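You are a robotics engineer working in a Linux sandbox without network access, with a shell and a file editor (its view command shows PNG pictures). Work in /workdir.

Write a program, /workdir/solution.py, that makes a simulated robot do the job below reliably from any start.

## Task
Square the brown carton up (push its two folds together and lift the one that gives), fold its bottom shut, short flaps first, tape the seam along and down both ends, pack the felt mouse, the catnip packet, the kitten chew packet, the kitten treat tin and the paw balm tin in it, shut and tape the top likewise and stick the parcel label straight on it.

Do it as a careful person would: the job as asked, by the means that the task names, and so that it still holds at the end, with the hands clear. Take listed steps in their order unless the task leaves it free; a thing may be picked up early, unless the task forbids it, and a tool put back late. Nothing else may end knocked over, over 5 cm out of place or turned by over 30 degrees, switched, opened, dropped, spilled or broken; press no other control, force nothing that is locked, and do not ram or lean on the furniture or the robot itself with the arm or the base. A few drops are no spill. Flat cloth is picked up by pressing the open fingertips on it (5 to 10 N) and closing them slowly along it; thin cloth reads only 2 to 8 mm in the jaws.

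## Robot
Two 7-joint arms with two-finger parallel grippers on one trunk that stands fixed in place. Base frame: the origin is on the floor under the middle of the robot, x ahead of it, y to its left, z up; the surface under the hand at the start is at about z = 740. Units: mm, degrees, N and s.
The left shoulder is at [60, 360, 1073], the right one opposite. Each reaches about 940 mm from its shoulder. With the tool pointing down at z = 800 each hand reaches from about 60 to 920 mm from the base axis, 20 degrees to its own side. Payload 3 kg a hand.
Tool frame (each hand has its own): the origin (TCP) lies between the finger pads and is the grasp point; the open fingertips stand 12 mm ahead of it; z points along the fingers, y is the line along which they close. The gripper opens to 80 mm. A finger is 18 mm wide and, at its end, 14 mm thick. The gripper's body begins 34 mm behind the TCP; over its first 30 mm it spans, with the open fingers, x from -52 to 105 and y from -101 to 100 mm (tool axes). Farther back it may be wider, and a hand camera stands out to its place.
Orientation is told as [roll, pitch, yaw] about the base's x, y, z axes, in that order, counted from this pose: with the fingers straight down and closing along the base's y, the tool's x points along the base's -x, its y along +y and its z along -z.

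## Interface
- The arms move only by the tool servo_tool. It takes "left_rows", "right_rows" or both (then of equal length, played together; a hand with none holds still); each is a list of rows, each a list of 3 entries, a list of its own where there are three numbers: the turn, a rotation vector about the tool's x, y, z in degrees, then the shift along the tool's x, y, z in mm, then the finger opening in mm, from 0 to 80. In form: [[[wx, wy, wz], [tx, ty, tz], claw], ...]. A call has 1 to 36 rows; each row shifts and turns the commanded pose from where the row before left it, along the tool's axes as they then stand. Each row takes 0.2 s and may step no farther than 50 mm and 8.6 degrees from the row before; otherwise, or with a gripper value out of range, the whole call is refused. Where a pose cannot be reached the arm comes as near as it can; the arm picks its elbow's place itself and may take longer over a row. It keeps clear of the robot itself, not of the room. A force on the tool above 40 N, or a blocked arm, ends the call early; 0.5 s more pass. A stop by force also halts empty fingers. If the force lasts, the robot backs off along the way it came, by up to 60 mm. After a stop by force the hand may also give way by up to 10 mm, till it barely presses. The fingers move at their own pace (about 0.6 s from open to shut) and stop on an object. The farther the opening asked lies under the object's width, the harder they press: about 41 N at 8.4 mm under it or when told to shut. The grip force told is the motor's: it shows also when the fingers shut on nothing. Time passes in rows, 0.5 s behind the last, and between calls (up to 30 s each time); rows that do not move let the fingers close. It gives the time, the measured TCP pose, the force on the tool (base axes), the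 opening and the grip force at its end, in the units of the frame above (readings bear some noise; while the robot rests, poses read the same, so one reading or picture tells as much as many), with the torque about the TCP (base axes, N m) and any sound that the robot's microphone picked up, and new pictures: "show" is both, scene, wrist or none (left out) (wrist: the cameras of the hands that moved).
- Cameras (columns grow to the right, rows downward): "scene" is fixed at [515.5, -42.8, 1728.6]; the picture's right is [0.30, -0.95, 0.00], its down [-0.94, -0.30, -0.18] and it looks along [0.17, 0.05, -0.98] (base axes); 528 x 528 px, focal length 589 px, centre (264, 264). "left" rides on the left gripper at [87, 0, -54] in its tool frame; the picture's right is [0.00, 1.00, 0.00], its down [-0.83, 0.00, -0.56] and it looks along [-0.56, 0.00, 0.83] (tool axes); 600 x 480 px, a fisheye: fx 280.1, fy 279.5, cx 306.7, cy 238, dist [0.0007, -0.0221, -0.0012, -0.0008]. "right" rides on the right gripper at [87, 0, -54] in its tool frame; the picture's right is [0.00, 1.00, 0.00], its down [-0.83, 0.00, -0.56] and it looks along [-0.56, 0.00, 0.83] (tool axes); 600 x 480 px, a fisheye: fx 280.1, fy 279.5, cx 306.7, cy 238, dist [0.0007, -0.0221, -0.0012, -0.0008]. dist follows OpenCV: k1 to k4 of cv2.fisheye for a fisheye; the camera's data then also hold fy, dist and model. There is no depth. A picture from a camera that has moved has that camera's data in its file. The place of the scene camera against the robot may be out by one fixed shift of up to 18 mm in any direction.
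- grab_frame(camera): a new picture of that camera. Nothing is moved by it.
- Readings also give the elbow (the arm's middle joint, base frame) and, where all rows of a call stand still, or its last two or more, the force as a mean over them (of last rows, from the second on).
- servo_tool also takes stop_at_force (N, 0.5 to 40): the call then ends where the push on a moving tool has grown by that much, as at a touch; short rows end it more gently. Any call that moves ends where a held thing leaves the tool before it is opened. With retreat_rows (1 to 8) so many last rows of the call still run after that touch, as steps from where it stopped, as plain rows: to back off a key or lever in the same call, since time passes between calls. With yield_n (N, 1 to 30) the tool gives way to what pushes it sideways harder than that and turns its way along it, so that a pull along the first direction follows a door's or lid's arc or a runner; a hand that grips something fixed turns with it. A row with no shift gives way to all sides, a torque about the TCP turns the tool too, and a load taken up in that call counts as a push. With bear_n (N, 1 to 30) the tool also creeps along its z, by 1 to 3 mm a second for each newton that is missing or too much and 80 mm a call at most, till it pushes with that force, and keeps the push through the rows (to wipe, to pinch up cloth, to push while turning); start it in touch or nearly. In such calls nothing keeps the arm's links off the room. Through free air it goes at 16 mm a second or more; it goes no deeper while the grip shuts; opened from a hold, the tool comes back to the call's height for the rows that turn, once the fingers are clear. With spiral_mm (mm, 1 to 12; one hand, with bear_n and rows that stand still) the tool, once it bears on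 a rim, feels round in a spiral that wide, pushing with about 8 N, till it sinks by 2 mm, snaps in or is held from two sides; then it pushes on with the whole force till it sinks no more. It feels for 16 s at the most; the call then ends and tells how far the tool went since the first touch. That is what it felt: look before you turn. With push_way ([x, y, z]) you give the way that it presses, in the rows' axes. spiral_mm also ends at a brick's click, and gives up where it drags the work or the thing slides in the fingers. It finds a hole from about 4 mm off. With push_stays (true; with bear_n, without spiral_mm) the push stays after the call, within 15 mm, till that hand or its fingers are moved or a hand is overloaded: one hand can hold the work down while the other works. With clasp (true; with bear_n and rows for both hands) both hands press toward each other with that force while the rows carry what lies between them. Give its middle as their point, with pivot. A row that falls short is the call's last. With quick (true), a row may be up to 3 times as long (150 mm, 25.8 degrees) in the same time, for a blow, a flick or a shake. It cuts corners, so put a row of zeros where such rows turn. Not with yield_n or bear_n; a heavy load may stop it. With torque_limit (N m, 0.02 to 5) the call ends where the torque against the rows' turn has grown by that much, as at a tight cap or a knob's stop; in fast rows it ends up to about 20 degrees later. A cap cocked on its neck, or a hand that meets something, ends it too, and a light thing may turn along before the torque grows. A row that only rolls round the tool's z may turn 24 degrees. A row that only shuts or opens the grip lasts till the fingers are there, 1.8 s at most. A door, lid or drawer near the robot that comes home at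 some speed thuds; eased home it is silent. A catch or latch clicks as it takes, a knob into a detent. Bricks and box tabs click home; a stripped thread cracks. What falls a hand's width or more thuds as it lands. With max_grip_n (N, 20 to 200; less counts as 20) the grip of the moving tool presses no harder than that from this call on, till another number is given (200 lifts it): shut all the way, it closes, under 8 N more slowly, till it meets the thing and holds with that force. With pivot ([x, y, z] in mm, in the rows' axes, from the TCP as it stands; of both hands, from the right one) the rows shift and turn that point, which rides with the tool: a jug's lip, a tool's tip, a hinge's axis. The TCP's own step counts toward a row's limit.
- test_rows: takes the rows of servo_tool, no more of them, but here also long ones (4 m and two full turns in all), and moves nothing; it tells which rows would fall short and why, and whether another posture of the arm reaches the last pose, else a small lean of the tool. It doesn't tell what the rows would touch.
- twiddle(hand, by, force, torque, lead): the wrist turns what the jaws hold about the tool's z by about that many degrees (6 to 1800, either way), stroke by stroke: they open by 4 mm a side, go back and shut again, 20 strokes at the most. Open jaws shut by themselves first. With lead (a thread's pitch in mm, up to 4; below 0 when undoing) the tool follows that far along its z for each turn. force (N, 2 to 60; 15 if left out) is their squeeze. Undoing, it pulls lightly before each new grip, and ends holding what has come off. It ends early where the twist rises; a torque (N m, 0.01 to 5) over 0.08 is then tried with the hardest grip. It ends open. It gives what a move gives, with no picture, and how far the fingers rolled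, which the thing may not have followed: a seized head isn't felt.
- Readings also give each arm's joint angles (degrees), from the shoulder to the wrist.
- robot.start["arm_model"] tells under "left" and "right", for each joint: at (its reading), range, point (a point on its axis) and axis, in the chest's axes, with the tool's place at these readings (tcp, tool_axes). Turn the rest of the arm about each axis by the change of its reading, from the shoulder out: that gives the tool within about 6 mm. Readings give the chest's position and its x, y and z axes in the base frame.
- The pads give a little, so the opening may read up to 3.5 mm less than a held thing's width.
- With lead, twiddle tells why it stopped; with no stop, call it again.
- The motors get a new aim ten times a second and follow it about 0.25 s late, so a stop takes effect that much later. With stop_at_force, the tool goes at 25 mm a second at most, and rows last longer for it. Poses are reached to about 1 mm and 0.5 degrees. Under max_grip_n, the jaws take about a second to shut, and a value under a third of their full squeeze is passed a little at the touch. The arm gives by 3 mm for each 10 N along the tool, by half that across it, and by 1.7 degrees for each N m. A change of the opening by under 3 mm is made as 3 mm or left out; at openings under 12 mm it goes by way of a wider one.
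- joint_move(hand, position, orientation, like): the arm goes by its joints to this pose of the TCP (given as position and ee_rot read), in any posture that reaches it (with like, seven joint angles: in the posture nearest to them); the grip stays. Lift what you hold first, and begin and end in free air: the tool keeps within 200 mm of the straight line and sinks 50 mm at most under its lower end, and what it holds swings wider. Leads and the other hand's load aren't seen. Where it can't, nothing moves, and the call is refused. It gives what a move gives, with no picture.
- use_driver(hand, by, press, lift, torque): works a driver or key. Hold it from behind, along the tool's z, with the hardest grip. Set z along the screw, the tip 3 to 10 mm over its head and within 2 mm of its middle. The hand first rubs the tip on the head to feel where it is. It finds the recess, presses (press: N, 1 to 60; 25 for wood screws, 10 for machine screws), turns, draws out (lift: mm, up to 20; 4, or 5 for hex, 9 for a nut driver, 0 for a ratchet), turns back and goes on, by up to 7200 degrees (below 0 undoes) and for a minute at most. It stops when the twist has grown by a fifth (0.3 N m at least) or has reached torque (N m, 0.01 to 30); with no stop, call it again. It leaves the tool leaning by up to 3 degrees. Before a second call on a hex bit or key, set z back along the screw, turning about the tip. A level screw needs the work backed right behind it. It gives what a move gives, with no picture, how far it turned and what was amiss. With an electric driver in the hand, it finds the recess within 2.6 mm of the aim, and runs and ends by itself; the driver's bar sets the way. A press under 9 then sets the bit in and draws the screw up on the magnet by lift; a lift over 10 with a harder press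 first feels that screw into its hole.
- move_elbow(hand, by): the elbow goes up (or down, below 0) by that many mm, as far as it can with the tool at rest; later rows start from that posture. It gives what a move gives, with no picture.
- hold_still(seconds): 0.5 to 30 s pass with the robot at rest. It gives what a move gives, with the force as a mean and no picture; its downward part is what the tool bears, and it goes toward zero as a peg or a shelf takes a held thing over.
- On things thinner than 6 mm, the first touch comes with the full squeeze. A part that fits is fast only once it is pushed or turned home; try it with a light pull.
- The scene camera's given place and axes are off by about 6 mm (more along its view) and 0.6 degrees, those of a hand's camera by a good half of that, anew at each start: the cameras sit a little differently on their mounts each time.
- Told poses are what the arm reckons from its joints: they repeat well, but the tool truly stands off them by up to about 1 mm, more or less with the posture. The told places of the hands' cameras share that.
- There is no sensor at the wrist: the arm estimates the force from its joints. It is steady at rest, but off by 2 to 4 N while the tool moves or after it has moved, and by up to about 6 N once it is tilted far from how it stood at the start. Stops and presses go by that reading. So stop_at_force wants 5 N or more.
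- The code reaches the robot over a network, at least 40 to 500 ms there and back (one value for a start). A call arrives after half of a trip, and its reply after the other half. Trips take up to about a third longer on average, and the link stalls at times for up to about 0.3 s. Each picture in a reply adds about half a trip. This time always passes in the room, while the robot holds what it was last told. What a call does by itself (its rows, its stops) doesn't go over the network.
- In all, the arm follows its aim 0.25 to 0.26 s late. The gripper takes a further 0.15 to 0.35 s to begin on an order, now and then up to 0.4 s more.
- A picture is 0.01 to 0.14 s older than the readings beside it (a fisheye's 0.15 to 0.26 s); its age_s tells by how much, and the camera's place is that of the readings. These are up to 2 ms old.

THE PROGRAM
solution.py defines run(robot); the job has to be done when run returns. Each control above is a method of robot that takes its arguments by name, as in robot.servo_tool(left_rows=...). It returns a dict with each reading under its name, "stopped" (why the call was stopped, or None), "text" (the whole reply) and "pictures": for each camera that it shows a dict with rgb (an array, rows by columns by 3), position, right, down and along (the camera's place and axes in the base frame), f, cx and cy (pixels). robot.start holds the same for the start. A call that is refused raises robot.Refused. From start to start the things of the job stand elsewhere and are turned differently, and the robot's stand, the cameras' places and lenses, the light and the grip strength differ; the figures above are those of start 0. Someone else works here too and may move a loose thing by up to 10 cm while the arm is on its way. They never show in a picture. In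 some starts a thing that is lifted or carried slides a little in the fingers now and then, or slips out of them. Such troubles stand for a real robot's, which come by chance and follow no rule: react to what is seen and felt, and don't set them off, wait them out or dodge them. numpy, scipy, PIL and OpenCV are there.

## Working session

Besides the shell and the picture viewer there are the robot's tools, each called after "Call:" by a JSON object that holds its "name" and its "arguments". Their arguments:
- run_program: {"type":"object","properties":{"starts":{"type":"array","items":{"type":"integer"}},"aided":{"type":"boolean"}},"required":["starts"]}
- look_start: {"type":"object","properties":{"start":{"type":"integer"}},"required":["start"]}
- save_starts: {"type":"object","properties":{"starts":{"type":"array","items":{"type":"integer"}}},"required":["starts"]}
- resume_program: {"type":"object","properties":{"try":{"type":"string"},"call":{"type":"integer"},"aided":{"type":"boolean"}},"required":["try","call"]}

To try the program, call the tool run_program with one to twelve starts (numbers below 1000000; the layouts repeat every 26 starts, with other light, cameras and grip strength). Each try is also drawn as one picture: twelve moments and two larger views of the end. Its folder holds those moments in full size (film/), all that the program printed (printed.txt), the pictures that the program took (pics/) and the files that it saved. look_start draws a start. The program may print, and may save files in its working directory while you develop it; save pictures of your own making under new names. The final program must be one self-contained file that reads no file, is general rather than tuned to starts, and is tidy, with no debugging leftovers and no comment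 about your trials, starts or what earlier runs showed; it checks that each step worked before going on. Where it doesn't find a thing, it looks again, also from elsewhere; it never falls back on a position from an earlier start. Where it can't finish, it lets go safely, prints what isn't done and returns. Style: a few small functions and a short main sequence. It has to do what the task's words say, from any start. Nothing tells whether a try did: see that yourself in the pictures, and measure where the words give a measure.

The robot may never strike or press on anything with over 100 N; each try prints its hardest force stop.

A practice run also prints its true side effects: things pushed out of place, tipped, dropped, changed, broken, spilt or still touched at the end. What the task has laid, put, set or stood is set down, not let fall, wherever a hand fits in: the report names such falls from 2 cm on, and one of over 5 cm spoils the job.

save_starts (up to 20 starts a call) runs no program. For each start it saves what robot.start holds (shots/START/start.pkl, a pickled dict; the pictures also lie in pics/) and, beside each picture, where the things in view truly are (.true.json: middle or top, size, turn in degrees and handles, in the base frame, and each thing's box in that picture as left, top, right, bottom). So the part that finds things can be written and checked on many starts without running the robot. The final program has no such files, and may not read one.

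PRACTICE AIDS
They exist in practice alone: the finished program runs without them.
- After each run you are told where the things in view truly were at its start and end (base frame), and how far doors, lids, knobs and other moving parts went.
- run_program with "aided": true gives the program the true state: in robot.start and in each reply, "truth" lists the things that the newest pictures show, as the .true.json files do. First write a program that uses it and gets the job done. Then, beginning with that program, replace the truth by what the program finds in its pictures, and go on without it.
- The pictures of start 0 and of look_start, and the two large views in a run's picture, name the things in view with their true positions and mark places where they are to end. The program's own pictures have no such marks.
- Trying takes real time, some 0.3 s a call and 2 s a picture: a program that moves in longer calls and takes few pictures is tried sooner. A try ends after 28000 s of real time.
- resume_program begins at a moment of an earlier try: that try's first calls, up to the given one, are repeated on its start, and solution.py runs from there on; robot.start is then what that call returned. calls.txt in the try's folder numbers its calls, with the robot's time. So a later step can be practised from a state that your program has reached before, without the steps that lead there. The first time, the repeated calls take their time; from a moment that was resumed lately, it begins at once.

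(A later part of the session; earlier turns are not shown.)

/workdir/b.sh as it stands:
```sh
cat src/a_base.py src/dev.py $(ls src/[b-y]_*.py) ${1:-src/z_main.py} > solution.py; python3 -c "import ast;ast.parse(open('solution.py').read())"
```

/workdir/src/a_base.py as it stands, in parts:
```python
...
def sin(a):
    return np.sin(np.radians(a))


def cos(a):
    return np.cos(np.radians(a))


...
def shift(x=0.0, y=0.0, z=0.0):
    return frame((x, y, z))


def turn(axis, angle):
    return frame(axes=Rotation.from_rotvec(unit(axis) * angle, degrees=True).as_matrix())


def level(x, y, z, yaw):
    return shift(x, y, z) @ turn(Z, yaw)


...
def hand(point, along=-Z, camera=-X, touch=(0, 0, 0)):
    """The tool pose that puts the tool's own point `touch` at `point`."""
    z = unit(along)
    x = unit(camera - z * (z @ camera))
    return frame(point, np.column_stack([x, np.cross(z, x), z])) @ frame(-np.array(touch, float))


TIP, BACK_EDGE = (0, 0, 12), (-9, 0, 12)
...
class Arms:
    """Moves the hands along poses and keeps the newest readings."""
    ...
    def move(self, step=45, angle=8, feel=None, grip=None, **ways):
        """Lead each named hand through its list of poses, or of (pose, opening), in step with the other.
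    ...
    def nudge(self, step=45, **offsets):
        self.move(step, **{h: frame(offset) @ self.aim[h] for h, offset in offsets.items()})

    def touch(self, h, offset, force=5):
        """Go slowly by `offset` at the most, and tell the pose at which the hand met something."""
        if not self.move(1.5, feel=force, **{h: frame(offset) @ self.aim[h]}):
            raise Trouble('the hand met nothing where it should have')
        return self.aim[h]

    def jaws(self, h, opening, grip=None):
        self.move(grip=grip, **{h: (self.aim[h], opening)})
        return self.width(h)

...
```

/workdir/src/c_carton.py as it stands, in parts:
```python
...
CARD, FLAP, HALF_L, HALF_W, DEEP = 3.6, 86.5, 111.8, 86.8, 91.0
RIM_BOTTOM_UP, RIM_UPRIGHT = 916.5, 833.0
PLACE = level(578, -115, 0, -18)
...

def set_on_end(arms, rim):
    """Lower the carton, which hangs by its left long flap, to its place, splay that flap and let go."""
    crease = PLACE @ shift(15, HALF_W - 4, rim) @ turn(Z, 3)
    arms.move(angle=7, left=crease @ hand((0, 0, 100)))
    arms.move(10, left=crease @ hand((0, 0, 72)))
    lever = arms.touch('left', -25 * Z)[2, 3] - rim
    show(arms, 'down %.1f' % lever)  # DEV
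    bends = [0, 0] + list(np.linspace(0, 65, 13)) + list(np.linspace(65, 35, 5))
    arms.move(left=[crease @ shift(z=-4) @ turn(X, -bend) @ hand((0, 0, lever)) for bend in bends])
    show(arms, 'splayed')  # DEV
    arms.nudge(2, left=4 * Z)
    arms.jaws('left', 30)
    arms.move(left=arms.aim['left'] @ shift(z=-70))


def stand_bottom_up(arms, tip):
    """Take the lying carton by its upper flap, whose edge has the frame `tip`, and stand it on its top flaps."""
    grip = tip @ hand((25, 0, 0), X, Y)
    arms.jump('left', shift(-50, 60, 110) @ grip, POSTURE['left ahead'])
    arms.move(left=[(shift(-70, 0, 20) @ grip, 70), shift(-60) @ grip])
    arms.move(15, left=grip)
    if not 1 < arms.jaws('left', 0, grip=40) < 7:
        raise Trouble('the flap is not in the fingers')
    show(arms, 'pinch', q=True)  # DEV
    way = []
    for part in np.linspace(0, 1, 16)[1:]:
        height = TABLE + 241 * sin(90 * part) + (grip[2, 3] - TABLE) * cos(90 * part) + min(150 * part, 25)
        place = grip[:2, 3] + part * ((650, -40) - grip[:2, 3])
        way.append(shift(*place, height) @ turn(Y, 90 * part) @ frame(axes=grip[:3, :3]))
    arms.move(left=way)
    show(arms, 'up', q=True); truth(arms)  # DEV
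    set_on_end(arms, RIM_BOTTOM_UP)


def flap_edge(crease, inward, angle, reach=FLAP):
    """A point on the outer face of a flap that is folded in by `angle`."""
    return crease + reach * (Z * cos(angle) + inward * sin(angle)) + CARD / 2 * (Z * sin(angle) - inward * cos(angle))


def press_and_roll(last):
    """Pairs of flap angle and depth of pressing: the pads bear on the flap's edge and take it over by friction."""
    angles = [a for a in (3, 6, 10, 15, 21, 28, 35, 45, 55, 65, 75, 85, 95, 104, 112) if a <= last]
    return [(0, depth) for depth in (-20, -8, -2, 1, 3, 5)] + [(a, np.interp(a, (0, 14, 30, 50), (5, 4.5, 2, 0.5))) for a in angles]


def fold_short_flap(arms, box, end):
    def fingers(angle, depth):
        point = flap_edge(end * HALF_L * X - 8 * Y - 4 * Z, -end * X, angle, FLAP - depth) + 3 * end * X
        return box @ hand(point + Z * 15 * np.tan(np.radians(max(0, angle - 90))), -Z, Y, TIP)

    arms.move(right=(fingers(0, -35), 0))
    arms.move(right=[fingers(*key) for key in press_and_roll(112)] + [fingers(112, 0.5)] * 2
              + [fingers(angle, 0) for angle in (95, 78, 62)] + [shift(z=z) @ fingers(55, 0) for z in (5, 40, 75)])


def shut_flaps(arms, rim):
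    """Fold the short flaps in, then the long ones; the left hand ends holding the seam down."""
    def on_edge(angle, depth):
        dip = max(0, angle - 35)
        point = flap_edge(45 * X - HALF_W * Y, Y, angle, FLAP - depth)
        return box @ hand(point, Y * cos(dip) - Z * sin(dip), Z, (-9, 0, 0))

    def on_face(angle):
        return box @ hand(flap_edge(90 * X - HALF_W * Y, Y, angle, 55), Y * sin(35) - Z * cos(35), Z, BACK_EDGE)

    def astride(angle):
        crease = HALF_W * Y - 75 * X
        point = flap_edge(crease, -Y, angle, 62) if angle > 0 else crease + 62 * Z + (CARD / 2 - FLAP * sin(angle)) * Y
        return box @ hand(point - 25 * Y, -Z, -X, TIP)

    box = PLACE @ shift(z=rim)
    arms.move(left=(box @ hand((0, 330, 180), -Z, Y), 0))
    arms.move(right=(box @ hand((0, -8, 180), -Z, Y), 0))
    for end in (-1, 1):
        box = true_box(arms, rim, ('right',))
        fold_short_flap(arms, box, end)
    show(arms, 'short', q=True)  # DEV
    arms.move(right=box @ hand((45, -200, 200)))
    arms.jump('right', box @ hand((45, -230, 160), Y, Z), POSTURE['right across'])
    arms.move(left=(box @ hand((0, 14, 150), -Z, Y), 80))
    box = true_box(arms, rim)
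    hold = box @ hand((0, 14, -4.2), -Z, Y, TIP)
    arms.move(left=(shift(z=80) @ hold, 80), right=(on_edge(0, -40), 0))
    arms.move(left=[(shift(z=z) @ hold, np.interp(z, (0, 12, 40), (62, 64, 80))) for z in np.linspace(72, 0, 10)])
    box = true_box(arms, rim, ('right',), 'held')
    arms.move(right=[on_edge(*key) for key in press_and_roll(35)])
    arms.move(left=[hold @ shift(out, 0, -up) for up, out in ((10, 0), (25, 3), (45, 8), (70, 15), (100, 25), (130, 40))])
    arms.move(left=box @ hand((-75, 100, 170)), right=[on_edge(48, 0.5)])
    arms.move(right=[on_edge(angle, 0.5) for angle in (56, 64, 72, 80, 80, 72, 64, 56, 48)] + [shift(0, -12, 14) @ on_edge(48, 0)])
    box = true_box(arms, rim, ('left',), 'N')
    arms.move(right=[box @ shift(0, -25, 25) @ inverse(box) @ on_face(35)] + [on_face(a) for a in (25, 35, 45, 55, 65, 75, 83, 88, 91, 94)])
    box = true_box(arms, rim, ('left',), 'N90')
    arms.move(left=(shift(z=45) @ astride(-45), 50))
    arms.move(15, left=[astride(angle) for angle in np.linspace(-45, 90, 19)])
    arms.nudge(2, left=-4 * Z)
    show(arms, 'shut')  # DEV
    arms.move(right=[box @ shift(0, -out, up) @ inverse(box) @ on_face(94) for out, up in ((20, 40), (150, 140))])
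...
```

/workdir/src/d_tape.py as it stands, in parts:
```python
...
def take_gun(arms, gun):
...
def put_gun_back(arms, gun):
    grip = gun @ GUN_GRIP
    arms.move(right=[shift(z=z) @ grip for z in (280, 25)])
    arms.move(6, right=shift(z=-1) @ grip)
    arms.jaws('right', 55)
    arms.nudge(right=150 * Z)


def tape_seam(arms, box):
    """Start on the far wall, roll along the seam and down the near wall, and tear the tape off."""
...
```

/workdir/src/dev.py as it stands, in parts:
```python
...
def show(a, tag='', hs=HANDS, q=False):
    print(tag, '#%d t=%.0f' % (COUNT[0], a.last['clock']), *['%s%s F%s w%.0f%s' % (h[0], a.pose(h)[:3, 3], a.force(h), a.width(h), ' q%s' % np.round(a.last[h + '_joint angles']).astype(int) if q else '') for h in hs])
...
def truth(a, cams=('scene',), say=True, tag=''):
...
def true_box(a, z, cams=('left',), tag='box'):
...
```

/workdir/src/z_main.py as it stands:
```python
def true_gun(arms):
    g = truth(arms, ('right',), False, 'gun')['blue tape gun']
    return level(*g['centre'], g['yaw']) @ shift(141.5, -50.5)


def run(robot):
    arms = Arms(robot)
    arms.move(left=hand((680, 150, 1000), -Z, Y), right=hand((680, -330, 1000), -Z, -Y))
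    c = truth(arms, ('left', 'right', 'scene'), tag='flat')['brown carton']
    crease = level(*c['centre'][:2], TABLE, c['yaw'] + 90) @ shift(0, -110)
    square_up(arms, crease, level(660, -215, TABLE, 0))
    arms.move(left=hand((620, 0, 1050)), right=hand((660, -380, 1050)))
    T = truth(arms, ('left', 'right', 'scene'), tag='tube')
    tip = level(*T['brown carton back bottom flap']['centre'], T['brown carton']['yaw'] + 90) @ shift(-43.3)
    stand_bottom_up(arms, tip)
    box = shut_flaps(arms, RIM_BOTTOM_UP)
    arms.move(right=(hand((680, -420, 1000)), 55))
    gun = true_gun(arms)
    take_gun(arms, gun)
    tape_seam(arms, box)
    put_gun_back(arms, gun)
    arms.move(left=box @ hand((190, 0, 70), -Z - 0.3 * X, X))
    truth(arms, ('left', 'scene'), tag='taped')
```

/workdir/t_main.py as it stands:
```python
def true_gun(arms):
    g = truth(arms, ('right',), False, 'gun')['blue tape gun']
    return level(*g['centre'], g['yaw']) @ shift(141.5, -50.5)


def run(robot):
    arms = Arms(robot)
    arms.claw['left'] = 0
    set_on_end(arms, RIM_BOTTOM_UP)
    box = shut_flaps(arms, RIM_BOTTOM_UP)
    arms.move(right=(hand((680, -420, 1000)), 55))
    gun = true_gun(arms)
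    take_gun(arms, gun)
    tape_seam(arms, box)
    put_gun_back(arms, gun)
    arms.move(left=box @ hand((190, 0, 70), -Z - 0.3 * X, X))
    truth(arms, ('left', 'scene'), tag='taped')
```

Call:
{"name": "resume_program", "arguments": {"try": "043_start104", "call": 28, "aided": true}}

```text
start 104: the program crashed; ended at 151 s after 31 calls; force stops 0; side effects: gift back bottom is still touched; gift right bottom is still touched; gift front bottom is still touched; picture: runs/045_start104/film.png
truly, at the start (base frame, mm): brown carton middle [666.0, -18.0, 742.0], turned -90.0 degrees; felt mouse middle [661.0, 173.0, 762.0], turned 0.0 degrees; brown carton inside top [627.0, -18.0, 828.0], turned -90.0 degrees; catnip packet middle [836.0, 313.0, 766.0], turned -88.0 degrees; kitten chew packet middle [752.0, 315.0, 767.0], turned -93.0 degrees; kitten treat tin middle [836.0, 193.0, 771.0], turned -90.0 degrees; paw balm tin middle [756.0, 215.0, 764.0], turned -90.0 degrees; parcel label middle [583.0, 297.0, 825.0], turned -90.0 degrees; label feeder middle [609.0, 297.0, 787.0], turned -90.0 degrees; goods board middle [700.0, 255.0, 745.0], turned -90.0 degrees; brown carton back bottom flap middle [576.0, -188.0, 752.0], turned to 0.0 degrees (shut 90.0, open 0.0); brown carton front bottom flap middle [577.0, -18.0, 742.0], turned to 0.0 degrees (shut 90.0, open 0.0); brown carton left bottom flap middle [581.0, 7.0, 749.0], turned to 0.0 degrees (shut 90.0, open 0.0); brown carton back wall middle [665.0, -188.0, 752.0], turned to 178.0 degrees (shut 90.0, open 0.0); brown carton left wall middle [666.0, 7.0, 749.0], turned to 2.0 degrees (shut 90.0, open 0.0); tea towel middle [450.0, 702.0, 882.0], its own corners [[283.0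, 815.0, 880.0], [285.0, 811.0, 882.0], [292.0, 812.0, 883.0], [296.0, 812.0, 886.0]], 27% lying open
truly, at the end (base frame, mm): brown carton middle [552.0, -268.0, 871.0], turned -19.0 degrees; felt mouse middle [661.0, 173.0, 762.0], turned 0.0 degrees; brown carton inside top [581.0, -186.0, 911.0], turned -19.0 degrees; catnip packet middle [836.0, 313.0, 766.0], turned -88.0 degrees; kitten chew packet middle [752.0, 315.0, 767.0], turned -93.0 degrees; kitten treat tin middle [836.0, 193.0, 771.0], turned -90.0 degrees; paw balm tin middle [756.0, 215.0, 764.0], turned -90.0 degrees; parcel label middle [583.0, 297.0, 825.0], turned -90.0 degrees; brown carton right bottom flap middle [649.0, -209.0, 915.0], turned to 87.4 degrees (shut 90.0, open 0.0); brown carton right wall middle [690.0, -224.0, 871.0], turned to 87.7 degrees (shut 90.0, open 0.0); brown carton back bottom flap middle [616.0, -105.0, 960.0], turned to -1.9 degrees (shut 90.0, open 0.0); brown carton front bottom flap middle [565.0, -231.0, 936.0], turned to 64.2 degrees (shut 90.0, open 0.0); brown carton left bottom flap middle [519.0, -166.0, 914.0], turned to 89.1 degrees (shut 90.0, open 0.0); brown carton back wall middle [616.0, -106.0, 871.0], turned to 92.3 degrees (shut 90.0, open 0.0); brown carton left wall middle [479.0, -150.0, 871.0], turned to 87.7 degrees (shut 90.0, open 0.0); brown carton right top flap middle [689.0, -224.0, 786.0], turned to -0.0 degrees (shut 90.0, open 0.0)
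truly, parts that move: brown carton back bottom flap turns from 90 (shut) to 0 (open) degrees: 0 at the start, -35.9 to 0 on the way, -1.9 at the end; brown carton front bottom flap turns from 90 (shut) to 0 (open) degrees: 0 at the start, -1.5 to 64.2 on the way, 64.2 at the end; brown carton left bottom flap turns from 90 (shut) to 0 (open) degrees: 0 at the start, 0 to 92.3 on the way, 89.1 at the end; brown carton back wall turns from 90 (shut) to 0 (open) degrees: 178 at the start, 92.2 to 178 on the way, 92.3 at the end; brown carton left wall turns from 90 (shut) to 0 (open) degrees: 2 at the start, 2 to 87.8 on the way, 87.7 at the end; brown carton right bottom flap turns from 90 (shut) to 0 (open) degrees: -0 at the start, -0 to 92.2 on the way, 87.4 at the end; brown carton right wall turns from 90 (shut) to 0 (open) degrees: 81.3 at the start, 78.8 to 87.8 on the way, 87.7 at the end; brown carton back top flap turns from 90 (shut) to 0 (open) degrees: 0.1 at the start, -0.8 to 0.9 on the way, 0.3 at the end
   #3 NOTE stopped in row 11 (left hand): the force on the tool changed by as much as was asked; the commanded pose now lies on the row's line, as far along as the tool got
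down 62.6 #3 t=75 l[618.4 -40.6 979.1] F[-0.5 -0.8 -0.2] w3 r[ 660.1 -379.6 1051. ] F[-0.5  1.2  1.3] w50
splayed #4 t=80 l[626.9  -6.8 967.2] F[-0.6 -1.   4.9] w3 r[ 659.8 -379.8 1051.1] F[-1.8  1.   0.8] w50
  TRUE box #10 BBF:-28 BW:101 C[543, -198, 871] y-14 t90 FBF:0 FTF:1 LBF:0 LW:79 RBF:-0 RW:79
    box [ 580.  -119.5  871. ] -14.0
  TRUE box #13 BBF:-28 BW:92 C[547, -198, 871] y-20 t90 FBF:-2 LBF:56 LTF:0 LW:88 RBF:-0 RW:88
    box [ 579.5 -117.5  871. ] -20.0
short #15 t=112 l[ 678.7  198.6 1096.3] F[-2.2 -1.8 -1.8] w0 q[ 13  15   2  94  -1  70 -93] r[ 618.7 -140.6 1051. ] F[-2.2  1.2  1.3] w0 q[ 90  58 -94 104  58  86  96]
  TRUE box #19 BBF:-28 BTF:0 BW:93 C[545, -199, 871] y-20 t90 FBF:-1 LBF:56 LW:87 RBF:56 RW:87
    box [ 578.  -118.5  871. ] -20.0
  TRUE held #22 BBF:-28 BTF:0 BW:92 C[546, -200, 871] y-20 t90 FBF:-2 LBF:92 LW:88 RBF:92 RW:88
    box [ 578.5 -119.5  871. ] -20.0
  TRUE N #27 BBF:-28 BW:92 C[546, -203, 871] y-20 t90 FBF:34 LBF:88 LW:88 RBF:83 RTF:0 RW:88
    box [ 578.5 -122.5  871. ] -20.0
  TRUE N90 #29 BBF:-28 BTF:0 BW:92 C[552, -267, 871] y-19 t90 FBF:63 LBF:89 RBF:87 RTF:-0 RW:88
    box [ 584.  -186.5  871. ] -19.0
   #31 NOTE left hand out of reach, approached as far as the arm can: row 10 (row 10: the arm would meet the other arm; short by 7.0 mm and 0.0 degrees)
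Traceback (most recent call last):
  File "solution.py", line 402, in run
    box = shut_flaps(arms, RIM_BOTTOM_UP)
  File "solution.py", line 327, in shut_flaps
    arms.move(15, left=[astride(angle) for angle in np.linspace(-45, 90, 19)])
    ~~~~~~~~~^^^^^^^^^^^^^^^^^^^^^^^^^^^^^^^^^^^^^^^^^^^^^^^^^^^^^^^^^^^^^^^^^
  File "solution.py", line 133, in move
    raise Trouble(reply['stopped'] or 'a pose was out of reach')
<run_path>.Trouble: a pose was out of reach
```

```bash
cd /workdir && cat dev/fl.py; cat runs/045_start104/calls.txt | tail -34 | cut -c1-80; ls runs/045_start104/pics runs/045_start104/film
```

```text
FLAP, HALF_W, HALF_L = 86.5, 86.8, 111.8
def about(pose, H, axis, deg):
    Q = rot(axis, deg); return (H + Q @ (pose[0] - H), Q @ pose[1]) + tuple(pose[2:])
def see(b, cam, z):
    """-> centre at long hinge height, frame"""
    b.pic(cam); t = truth(b)
    W = {k: V(*e['centre']) for k, e in t.items() if k.endswith('wall')}
    c = t['brown carton']; phi = [e['now'] if 'back' not in k else 180 - e['now'] for k, e in t.items() if k.endswith('wall')]
    F = rot(Z, (c['yaw'] + 90) % 180 - 90); ctr = V(*c['centre'])
    if 'brown carton back wall' in W: ctr = (ctr + W['brown carton back wall']) / 2
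    elif len(W) == 2: ctr = sum(W.values()) / 2
    else: print('   !! poor view'); return None
    print('    box', ctr, c['yaw'], phi[:1])
    return np.r_[ctr[:2], z], F
def arc(H, n, th, r=FLAP):
    u = Z * cosd(th) + n * sind(th)
    return H + u * r + 1.8 * (Z * sind(th) - n * cosd(th))
def splay(b, hinge, F, by=55):
    b.by(left=-Z * 4, step=2)
    P0 = b.aim['left']; H = hinge - Z * 4
    out = list(np.linspace(0, by, 12)[1:]) + list(np.linspace(by, 0.6 * (by - 7), 5)[1:])
    b.play({'left': [about(P0, H, -F[:, 0], a) for a in out]}); brief(b, 'splayed')
    b.by(left=Z * 4, step=2)
    p, R = b.aim['left']
    b.play({'left': [(p, R, 30)] * 3 + line((p, R), (p - R[:, 2] * 70, R), 3)})
def roll(top):
    """(angle, press) along a press-and-roll fold"""
    return [(0, p) for p in (-20, -8, -2, 1, 3, 5)] + [(th, np.interp(th, [0, 14, 30, 50], [5, 4.5, 2, 0.5])) for th in (3, 6, 10, 15, 21, 28, 35, 45, 55, 65, 75, 85, 95, 104, 112) if th <= top]
def fold_short(b, box, end, top=112):
    c, F = box; ex, ey = F[:, 0], F[:, 1]; R = axes(-Z, ey); n = -end * ex
    H = c - n * HALF_L - Z * 4 + ey * 4
    def pose(th, press): return arc(H, n, th, FLAP - press) + Z * (12 + max(0, 15 * np.tan(np.radians(th - 90)) if th > 90 else 0)) - n * 3, R
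    b.go(left=pose(0, -35) + (0,))
    b.play({'left': [pose(*k) for k in roll(top)]}); brief(b, 'short'); see(b, 'left', 0)
    b.play({'left': [pose(th, 0) for th in (95, 78, 62)] + [(pose(55, 0)[0] + Z * h, R) for h in (5, 40, 75)]})
def shut(b, box, z):
    for end in (-1, 1):
        fold_short(b, box, end); box = see(b, 'left', z) or box
    c, F = box; ex, ey = F[:, 0], F[:, 1]; R = axes(-Z, ey)
    hold = c + ey * 14 + Z * (12 - 2.2 - 2)
    def push(th, press):
        dip = max(0, th - 35); Q = axes(ey * cosd(dip) - Z * sind(dip), Z)
        return arc(c - ey * HALF_W + ex * 45, ey, th, FLAP - press) + Q[:, 0] * 9, Q
    b.go(left=(hold + Z * 80, R, 80), right=push(0, -40) + (0,))
    b.play({'left': [(hold + Z * h, R, np.interp(h, [0, 12, 40], [62, 64, 80])) for h in np.linspace(80, 0, 11)[1:]]}); brief(b, 'hold'); box = see(b, 'left', z) or box
    c, F = box; ex, ey = F[:, 0], F[:, 1]
    b.play({'right': [push(*k) for k in roll(35)]}); brief(b, 'N35'); see(b, 'left', z); b.show()
    b.play({'left': [(b.aim['left'][0] + Z * h + ey * d, R) for h, d in ((10, 0), (25, 3), (45, 8), (70, 15), (100, 25), (130, 40))]}); see(b, 'left', z)
    b.play({'right': [push(th, 0.5) for th in np.linspace(35, 80, 7)[1:]], 'left': line(b.aim['left'], (c + V(-65, 100, 170), DOWN), 12)}); brief(b, 'N80'); see(b, 'left', z)
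    def press(th):
        Q = axes(ey * sind(35) - Z * cosd(35), Z)
        return arc(c - ey * HALF_W + ex * 70, ey, th, 55) - Q @ V(-9, 0, 12), Q
    b.play({'right': [push(th, 0) for th in (72, 64, 56, 48)] + line(push(48, 0), press(30), 6)[:0] + [(push(48, 0)[0] + V(0, -12, 14), push(48, 0)[1])]}); box = see(b, 'left', z) or box
    c, F = box; ex, ey = F[:, 0], F[:, 1]
    b.go(right=(press(35)[0] + Z * 25 - ey * 25, press(35)[1]))
    b.play({'right': [press(th) for th in (25, 35, 45, 55, 65, 75, 83, 88, 91, 94)]}); brief(b, 'N90'); box = see(b, 'left', z) or box
    c, F = box; ex, ey = F[:, 0], F[:, 1]; R = axes(-Z, -ex)
    H = c + ey * HALF_W - ex * 65
    def pose(th):
        p = arc(H, -ey, th, 62) if th > 0 else H + Z * 62 + ey * (1.8 - FLAP * sind(th))
        return p - ey * 25 + Z * 12, R
    b.go(left=(pose(-45)[0] + Z * 45, R, 50))
    b.go(left=pose(-45), step=15)
    b.play({'left': [pose(th) for th in np.linspace(-45, 90, 19)[1:]]}); brief(b, 'S90')
    b.by(left=-Z * 4, step=2); brief(b, 'S90'); see(b, 'left', z)
    b.by(right=Z * 40 - ey * 20, step=20); b.by(right=Z * 100 - ey * 150); see(b, 'right', z); b.show()
26 62.6 s servo_tool
27 66.7 s servo_tool
28 67.1 s grab_frame
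29 70.7 s servo_tool
30 72.2 s servo_tool
31 75.4 s servo_tool
32 80.5 s servo_tool
33 81.8 s servo_tool
34 83.3 s servo_tool
35 84.7 s servo_tool
36 88.3 s servo_tool
37 93.8 s servo_tool
38 94.3 s grab_frame
39 96.2 s servo_tool
40 102.9 s servo_tool
41 103.4 s grab_frame
42 105.3 s servo_tool
43 112.1 s servo_tool
44 115.4 s servo_tool
45 120.2 s joint_move
46 122.8 s servo_tool
47 123.2 s grab_frame
48 125.1 s servo_tool
49 128.0 s servo_tool
50 128.4 s grab_frame
51 132.2 s servo_tool
52 134.3 s servo_tool
53 137.6 s servo_tool
54 140.6 s servo_tool
55 141.0 s grab_frame
56 145.3 s servo_tool
57 145.7 s grab_frame
58 147.8 s servo_tool
59 150.8 s servo_tool
runs/045_start104/film:
00_67s.png
01_67s.png
02_72s.png
03_81s.png
04_88s.png
05_94s.png
06_112s.png
07_120s.png
08_128s.png
09_138s.png
10_145s.png
11_151s.png

runs/045_start104/pics:
038_scene.json
038_scene.png
052_right.json
052_right.png
056_right.json
056_right.png
064_left.json
064_left.png
068_right.json
068_right.png
074_left.json
074_left.png
077_left.json
077_left.png
```

View /workdir/runs/045_start104/film.png

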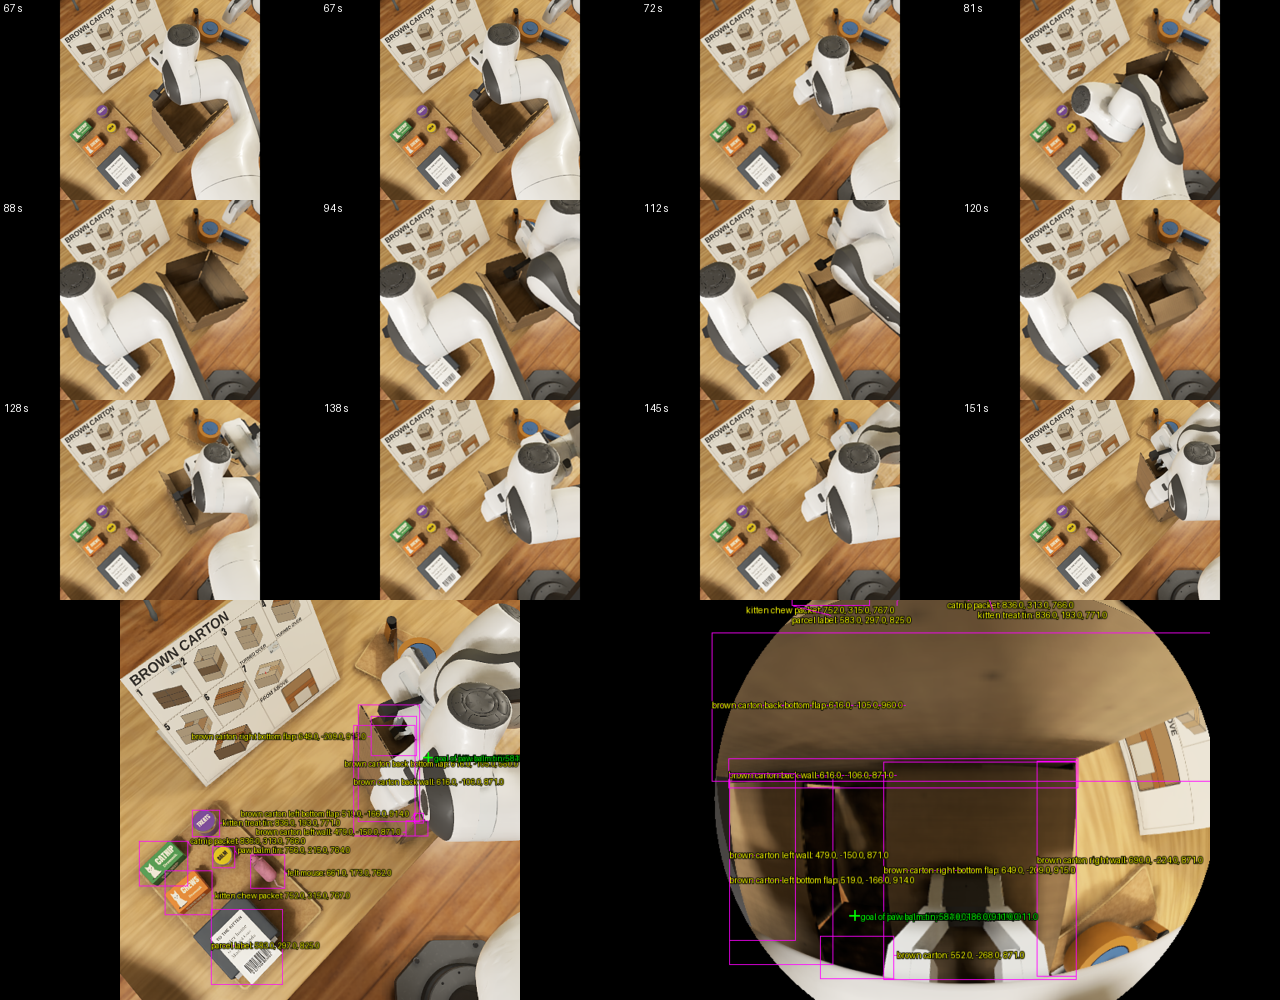

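```bash
cd /workdir && python3 - <<'E'
p='src/c_carton.py'; s=open(p).read()
a=s.index('def fold_short_flap'); b=s.index('def shut_flaps')
s=s[:a]+'''def fold_short_flap(arms, h, box):
    """The left hand takes the near flap, the right hand the far one."""
    end, camera = (-1, Y) if h == 'left' else (1, Y * cos(25) - X * sin(25))

    def fingers(angle, depth):
        point = flap_edge(end * HALF_L * X - 4 * Z, -end * X, angle, FLAP - depth) + 3 * end * X
        return box @ hand(point + Z * 15 * np.tan(np.radians(max(0, angle - 90))), -Z, camera, TIP)

    arms.move(**{h: (fingers(0, -35), 0)})
    arms.move(**{h: [fingers(*key) for key in press_and_roll(112)] + [fingers(112, 0.5)] * 2
                 + [fingers(angle, 0) for angle in (95, 78, 62)] + [shift(z=z) @ fingers(55, 0) for z in (5, 40, 75)]})


'''+s[b:]
a=s.index('    arms.move(left=(box @ hand((0, 330'); b=s.index("    show(arms, 'short'")
s=s[:a]+'''    arms.move(left=(box @ hand((-30, 10, 160), -Z, Y), 0))
    fold_short_flap(arms, 'left', true_box(arms, rim))
    arms.move(left=box @ hand((-60, 300, 180), -Z, Y))
    arms.move(right=(box @ hand((30, 0, 160), -Z, Y * cos(25) - X * sin(25)), 0))
    fold_short_flap(arms, 'right', true_box(arms, rim, ('right',)))
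'''+s[b:]
s=s.replace('''for angle in (56, 64, 72, 80, 80, 72, 64, 56, 48)] + [shift(0, -12, 14) @ on_edge(48, 0)])''','''for angle in (56, 64, 72, 80, 80, 80)])
    truth(arms, ('left',), tag='N80')  # DEV
    arms.move(right=[on_edge(angle, -1) for angle in (72, 64, 56, 48, 40)] + [on_edge(30, -12), on_edge(15, -20)])''')
open(p,'w').write(s)
E
sh b.sh t_main.py
```

```text
(no output)
```

Call:
{"name": "resume_program", "arguments": {"try": "043_start104", "call": 28, "aided": true}}

```text
start 104: the program crashed; ended at 150 s after 34 calls; force stops 1, the hardest at 57 N; side effects: gift back bottom is still touched; gift front bottom is still touched; picture: runs/046_start104/film.png
truly, at the start (base frame, mm): brown carton middle [666.0, -18.0, 742.0], turned -90.0 degrees; felt mouse middle [661.0, 173.0, 762.0], turned 0.0 degrees; brown carton inside top [627.0, -18.0, 828.0], turned -90.0 degrees; catnip packet middle [836.0, 313.0, 766.0], turned -88.0 degrees; kitten chew packet middle [752.0, 315.0, 767.0], turned -93.0 degrees; kitten treat tin middle [836.0, 193.0, 771.0], turned -90.0 degrees; paw balm tin middle [756.0, 215.0, 764.0], turned -90.0 degrees; parcel label middle [583.0, 297.0, 825.0], turned -90.0 degrees; label feeder middle [609.0, 297.0, 787.0], turned -90.0 degrees; goods board middle [700.0, 255.0, 745.0], turned -90.0 degrees; brown carton back bottom flap middle [576.0, -188.0, 752.0], turned to 0.0 degrees (shut 90.0, open 0.0); brown carton front bottom flap middle [577.0, -18.0, 742.0], turned to 0.0 degrees (shut 90.0, open 0.0); brown carton left bottom flap middle [581.0, 7.0, 749.0], turned to 0.0 degrees (shut 90.0, open 0.0); brown carton back wall middle [665.0, -188.0, 752.0], turned to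 178.0 degrees (shut 90.0, open 0.0); brown carton left wall middle [666.0, 7.0, 749.0], turned to 2.0 degrees (shut 90.0, open 0.0); tea towel middle [450.0, 702.0, 882.0], its own corners [[283.0, 815.0, 880.0], [285.0, 811.0, 882.0], [292.0, 812.0, 883.0], [296.0, 812.0, 886.0]], 27% lying open
truly, at the end (base frame, mm): brown carton middle [537.0, -257.0, 871.0], turned -20.0 degrees; felt mouse middle [661.0, 173.0, 762.0], turned 0.0 degrees; brown carton inside top [566.0, -176.0, 911.0], turned -20.0 degrees; catnip packet middle [836.0, 313.0, 766.0], turned -88.0 degrees; kitten chew packet middle [752.0, 315.0, 767.0], turned -93.0 degrees; kitten treat tin middle [836.0, 193.0, 771.0], turned -90.0 degrees; paw balm tin middle [756.0, 215.0, 764.0], turned -90.0 degrees; parcel label middle [583.0, 297.0, 825.0], turned -90.0 degrees; brown carton right bottom flap middle [630.0, -199.0, 913.0], turned to 89.7 degrees (shut 90.0, open 0.0); brown carton right wall middle [671.0, -213.0, 871.0], turned to 90.3 degrees (shut 90.0, open 0.0); brown carton front bottom flap middle [551.0, -217.0, 917.0], turned to 89.7 degrees (shut 90.0, open 0.0); brown carton back bottom flap middle [594.0, -95.0, 960.0], turned to 2.2 degrees (shut 90.0, open 0.0); brown carton left bottom flap middle [501.0, -152.0, 913.0], turned to 89.7 degrees (shut 90.0, open 0.0); brown carton right top flap middle [671.0, -213.0, 787.0], turned to -0.0 degrees (shut 90.0, open 0.0); brown carton back wall middle [594.0, -93.0, 871.0], turned to 89.7 degrees (shut 90.0, open 0.0); brown carton left wall middle [460.0, -137.0, 871.0], turned to 90.3 degrees (shut 90.0, open 0.0)
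truly, parts that move: brown carton back bottom flap turns from 90 (shut) to 0 (open) degrees: 0 at the start, -9.9 to 2.7 on the way, 2.2 at the end; brown carton front bottom flap turns from 90 (shut) to 0 (open) degrees: 0 at the start, -1.3 to 90.2 on the way, 89.7 at the end; brown carton left bottom flap turns from 90 (shut) to 0 (open) degrees: 0 at the start, 0 to 89.9 on the way, 89.7 at the end; brown carton back wall turns from 90 (shut) to 0 (open) degrees: 178 at the start, 88.1 to 178 on the way, 89.7 at the end; brown carton left wall turns from 90 (shut) to 0 (open) degrees: 2 at the start, 2 to 91.9 on the way, 90.3 at the end; brown carton right bottom flap turns from 90 (shut) to 0 (open) degrees: -0 at the start, -0 to 89.9 on the way, 89.7 at the end; brown carton right wall turns from 90 (shut) to 0 (open) degrees: 81.3 at the start, 78.5 to 91.9 on the way, 90.3 at the end; brown carton back top flap turns from 90 (shut) to 0 (open) degrees: 0.1 at the start, -0.9 to 11.7 on the way, 11.7 at the end
   #3 NOTE stopped in row 12 (left hand): the force on the tool changed by as much as was asked; the commanded pose now lies on the row's line, as far along as the tool got
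down 62.6 #3 t=75 l[618.6 -40.9 979.1] F[ 0.  -0.5  0.7] w3 r[ 660.1 -379.6 1051.1] F[0.5 0.3 0. ] w50
splayed #4 t=80 l[626.4  -6.3 963.9] F[-1.7 -1.  -0.9] w3 r[ 660.  -379.8 1051.1] F[-1.7 -0.1  1.3] w50
  TRUE box #9 BBF:-6 BTF:1 BW:102 C[527, -265, 871] y-12 t90 FBF:-0 LBF:0 LW:78 RBF:-0 RW:78
    box [ 560.5 -185.   871. ] -12.0
  TRUE box #14 BBF:-7 BTF:2 BW:93 C[531, -257, 871] y-18 t90 FBF:-1 LBF:54 LW:87 RBF:-0 RW:87
    box [ 562.5 -176.   871. ] -18.0
short #16 t=112 l[ 612.   188.9 1096.1] F[-1.8 -1.  -1.1] w0 q[ 17   4   0 110   0  66 -91] r[ 604.9 -190.6 1051.1] F[-0.4 -0.3  1.1] w0 q[ 18   5   0 116   0  60 100]
  TRUE box #20 BBF:-7 BTF:2 BW:88 C[536, -251, 871] y-22 t90 FBF:-1 LBF:54 LW:92 RBF:55 RW:92
    box [ 565.  -169.5  871. ] -22.0
  TRUE held #23 BBF:-7 BTF:1 BW:88 C[534, -252, 871] y-22 t90 FBF:-1 LBF:83 LW:92 RBF:82 RW:92
    box [ 564.  -170.5  871. ] -22.0
  TRUE N80 #28 BBF:-3 BW:89 C[535, -255, 871] y-21 t90 FBF:77 LBF:89 LW:91 RBF:89 RTF:-0 RW:91
  TRUE N #30 BBF:-3 BW:89 C[535, -255, 871] y-21 t90 FBF:38 FTF:2 LBF:85 LW:91 RBF:87 RW:91
    box [ 565.  -173.5  871. ] -21.0
  TRUE N90 #32 BBF:-3 BW:89 C[536, -254, 871] y-20 t90 FBF:90 FTF:1 LBF:90 RBF:90 RTF:-0 RW:91
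    box [ 565.5 -172.5  871. ] -20.0
   #34 NOTE stopped in row 6 (left hand): the force on the tool passed its limit at 57 N (the readings are from after the stop); the commanded pose is now the measured one
Traceback (most recent call last):
  File "solution.py", line 407, in run
    box = shut_flaps(arms, RIM_BOTTOM_UP)
  File "solution.py", line 332, in shut_flaps
    arms.move(15, left=[astride(angle) for angle in np.linspace(-45, 90, 19)])
    ~~~~~~~~~^^^^^^^^^^^^^^^^^^^^^^^^^^^^^^^^^^^^^^^^^^^^^^^^^^^^^^^^^^^^^^^^^
  File "solution.py", line 133, in move
    raise Trouble(reply['stopped'] or 'a pose was out of reach')
<run_path>.Trouble: stopped in row 6 (left hand): the force on the tool passed its limit at 57 N (the readings are from after the stop); the commanded pose is now the measured one
```

```bash
cd /workdir && python3 - <<'E'
p='src/c_carton.py'; s=open(p).read()
a=s.index('def set_on_end'); b=s.index('def stand_bottom_up')
s=s[:a]+'''def set_on_end(arms, rim):
    """Lower the carton, which hangs by its left long flap, to its place; splay that flap while the right hand holds it down."""
    crease = PLACE @ shift(15, HALF_W - 4, rim) @ turn(Z, 3)
    steady = crease @ hand((15, -172, FLAP), -Z, -Y, TIP)
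    arms.move(angle=7, left=crease @ hand((0, 0, 100)), right=(crease @ hand((15, -380, 190), -Z, -Y), 0))
    arms.move(10, left=crease @ hand((0, 0, 72)))
    lever = arms.touch('left', -25 * Z)[2, 3] - rim
    arms.move(right=[shift(z=z) @ steady for z in (70, 10)])
    arms.touch('right', -20 * Z)
    arms.nudge(2, right=-2 * Z)
    show(arms, 'down %.1f' % lever); truth(arms)  # DEV
    bends = list(np.linspace(0, 65, 13)) + [65] + list(np.linspace(65, 35, 5))
    arms.move(left=[crease @ turn(X, -bend) @ hand((0, 0, lever)) for bend in bends])
    show(arms, 'splayed'); truth(arms)  # DEV
    arms.jaws('left', 30)
    arms.move(left=arms.aim['left'] @ shift(z=-70))
    arms.move(right=[shift(z=50) @ steady, crease @ hand((15, -420, 190), -Z, -Y)])


'''+s[b:]
open(p,'w').write(s)
E
sh b.sh t_main.py
```

```text
(no output)
```

Call:
{"name": "resume_program", "arguments": {"try": "043_start104", "call": 28, "aided": true}}

```text
start 104: the program crashed; ended at 172 s after 44 calls; force stops 0; side effects: gift back bottom is still touched; gift front bottom is still touched; picture: runs/047_start104/film.png
truly, at the start (base frame, mm): brown carton middle [666.0, -18.0, 742.0], turned -90.0 degrees; felt mouse middle [661.0, 173.0, 762.0], turned 0.0 degrees; brown carton inside top [627.0, -18.0, 828.0], turned -90.0 degrees; catnip packet middle [836.0, 313.0, 766.0], turned -88.0 degrees; kitten chew packet middle [752.0, 315.0, 767.0], turned -93.0 degrees; kitten treat tin middle [836.0, 193.0, 771.0], turned -90.0 degrees; paw balm tin middle [756.0, 215.0, 764.0], turned -90.0 degrees; parcel label middle [583.0, 297.0, 825.0], turned -90.0 degrees; label feeder middle [609.0, 297.0, 787.0], turned -90.0 degrees; goods board middle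 [700.0, 255.0, 745.0], turned -90.0 degrees; brown carton back bottom flap middle [576.0, -188.0, 752.0], turned to 0.0 degrees (shut 90.0, open 0.0); brown carton front bottom flap middle [577.0, -18.0, 742.0], turned to 0.0 degrees (shut 90.0, open 0.0); brown carton left bottom flap middle [581.0, 7.0, 749.0], turned to 0.0 degrees (shut 90.0, open 0.0); brown carton back wall middle [665.0, -188.0, 752.0], turned to 178.0 degrees (shut 90.0, open 0.0); brown carton left wall middle [666.0, 7.0, 749.0], turned to 2.0 degrees (shut 90.0, open 0.0); tea towel middle [450.0, 702.0, 882.0], its own corners [[283.0, 815.0, 880.0], [285.0, 811.0, 882.0], [292.0, 812.0, 883.0], [296.0, 812.0, 886.0]], 27% lying open
truly, at the end (base frame, mm): brown carton middle [546.0, -200.0, 871.0], turned -18.0 degrees; felt mouse middle [661.0, 173.0, 762.0], turned 0.0 degrees; brown carton inside top [573.0, -117.0, 911.0], turned -18.0 degrees; catnip packet middle [836.0, 313.0, 766.0], turned -88.0 degrees; kitten chew packet middle [752.0, 315.0, 767.0], turned -93.0 degrees; kitten treat tin middle [836.0, 193.0, 771.0], turned -90.0 degrees; paw balm tin middle [756.0, 215.0, 764.0], turned -90.0 degrees; parcel label middle [583.0, 297.0, 825.0], turned -90.0 degrees; brown carton left bottom flap middle [510.0, -98.0, 913.0], turned to 89.7 degrees (shut 90.0, open 0.0); brown carton left wall middle [470.0, -83.0, 871.0], turned to 87.7 degrees (shut 90.0, open 0.0); brown carton front bottom flap middle [560.0, -159.0, 917.0], turned to 89.8 degrees (shut 90.0, open 0.0); brown carton back bottom flap middle [593.0, -78.0, 917.0], turned to 89.9 degrees (shut 90.0, open 0.0); brown carton back wall middle [606.0, -37.0, 871.0], turned to 92.3 degrees (shut 90.0, open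 0.0); brown carton right bottom flap middle [642.0, -138.0, 913.0], turned to 89.7 degrees (shut 90.0, open 0.0); brown carton left top flap middle [470.0, -83.0, 787.0], turned to 0.0 degrees (shut 90.0, open 0.0); brown carton front top flap middle [546.0, -199.0, 783.0], turned to 1.1 degrees (shut 90.0, open 0.0)
truly, parts that move: brown carton back bottom flap turns from 90 (shut) to 0 (open) degrees: 0 at the start, -35 to 90.1 on the way, 89.9 at the end; brown carton front bottom flap turns from 90 (shut) to 0 (open) degrees: 0 at the start, -1.5 to 90.3 on the way, 89.8 at the end; brown carton left bottom flap turns from 90 (shut) to 0 (open) degrees: 0 at the start, 0 to 91.1 on the way, 89.7 at the end; brown carton back wall turns from 90 (shut) to 0 (open) degrees: 178 at the start, 92.2 to 178 on the way, 92.3 at the end; brown carton left wall turns from 90 (shut) to 0 (open) degrees: 2 at the start, 2 to 87.8 on the way, 87.7 at the end; brown carton right bottom flap turns from 90 (shut) to 0 (open) degrees: -0 at the start, -0 to 91.3 on the way, 89.7 at the end; brown carton right wall turns from 90 (shut) to 0 (open) degrees: 81.3 at the start, 78.3 to 87.8 on the way, 87.7 at the end; brown carton back top flap turns from 90 (shut) to 0 (open) degrees: 0.1 at the start, 0 to 0.9 on the way, 0.9 at the end
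t hand): the force on the tool changed by as much as was asked; the commanded pose now lies on the row's line, as far along as the tool got
   #5 NOTE stopped in row 10 (right hand): the force on the tool changed by as much as was asked; the commanded pose now lies on the row's line, as far along as the tool got
down 62.3 #6 t=82 l[618.1 -40.8 979.3] F[ 1.  -2.  -0.3] w3 r[ 588.7 -210.  1015.5] F[-0.9  0.8  5. ] w0
  TRUE  #7 BBF:0 BTF:0 BW:102 C[541, -196, 872] y-15 t90 FBF:-0 LBF:0 LW:78 RBF:-0 RW:78
splayed #8 t=88 l[626.2  -5.8 968.2] F[-2.1  1.1 -0.8] w3 r[ 588.9 -210.3 1015.3] F[-0.2  0.8  3.4] w0
  TRUE  #9 BBF:-35 BTF:0 BW:101 C[542, -196, 871] y-15 t90 FBF:-1 LBF:0 LW:79 RBF:-0 RW:79
  TRUE box #14 BBF:-30 BW:101 C[542, -196, 871] y-15 t90 FBF:-0 LBF:0 LTF:0 LW:79 RBF:-0 RW:79
    box [ 579.5 -118.   871. ] -15.0
  TRUE box #19 BBF:-30 BW:92 C[548, -196, 871] y-19 t90 FBF:-2 LBF:56 LW:88 RBF:-0 RTF:-0 RW:88
    box [ 579.5 -115.   871. ] -19.0
short #21 t=122 l[ 612.8  188.  1097.9] F[-2.1 -1.6 -1.3] w0 q[ 16   4   2 109   0  67 -90] r[ 621.5 -131.1 1050.2] F[ 1.   1.2 -0.5] w0 q[ -9  13  33 107  -8  62 111]
  TRUE box #25 BBF:-30 BTF:1 BW:92 C[547, -198, 871] y-19 t90 FBF:-2 LBF:56 LW:88 RBF:56 RW:88
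    box [ 578.5 -117.5  871. ] -19.0
  TRUE held #28 BBF:-30 BTF:1 BW:92 C[546, -198, 871] y-19 t90 FBF:-2 LBF:91 LW:88 RBF:91 RW:88
    box [ 577. -117.  871.] -19.0
  TRUE N80 #33 BBF:-30 BW:92 C[545, -199, 871] y-19 t90 FBF:76 LBF:89 LW:88 RBF:88 RTF:-0 RW:88
  TRUE N #35 BBF:-30 BW:92 C[544, -201, 871] y-19 t90 FBF:38 FTF:2 LBF:89 LW:88 RBF:84 RW:88
    box [ 575.5 -120.   871. ] -19.0
  TRUE N90 #37 BBF:-30 BW:92 C[546, -198, 871] y-19 t90 FBF:90 FTF:1 LBF:90 RBF:90 RTF:-0 RW:88
    box [ 577. -117.  871.] -19.0
shut #40 t=165 l[506.  -95.3 931.1] F[-0.2 -1.8  6.5] w50 r[ 651.6 -178.7  933.6] F[-1.6  1.7 11.2] w0
  TRUE shut #42 BBF:90 BW:92 C[546, -200, 871] y-18 t90 FBF:90 FTF:1 LBF:90 LTF:0 LW:88 RBF:90
    box [ 576.  -118.5  871. ] -18.0
Traceback (most recent call last):
  File "solution.py", line 413, in run
    gun = true_gun(arms)
  File "solution.py", line 403, in true_gun
    g = truth(arms, ('right',), False, 'gun')['blue tape gun']
        ~~~~~~~~~~~~~~~~~~~~~~~~~~~~~~~~~~~~~^^^^^^^^^^^^^^^^^
KeyError: 'blue tape gun'
```

```bash
cd /workdir && sed -i 's/Y \* cos(25) - X \* sin(25)/Y * cos(32) - X * sin(32)/g' src/c_carton.py && tail -4 runs/047_start104/calls.txt && cat > t_main.py <<'E'
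def run(robot):
    arms = Arms(robot)
    show(arms, q=True)
    box = level(576, -118.5, RIM_BOTTOM_UP, -18.5)
    gun = level(740, -451, 779, 16) @ shift(141.5, -50.5)
    arms.aim['left'] = shift(z=-2) @ arms.aim['left']
    take_gun(arms, gun)
    tape_seam(arms, box)
    put_gun_back(arms, gun)
    arms.move(left=box @ hand((100, 70, 120), -Z + 0.4 * X, X))
    truth(arms, ('left', 'scene'), tag='taped')
E
sh b.sh t_main.py
```

```text
69 166.6 s servo_tool
70 167.0 s grab_frame
71 171.2 s servo_tool
72 171.6 s grab_frame
```

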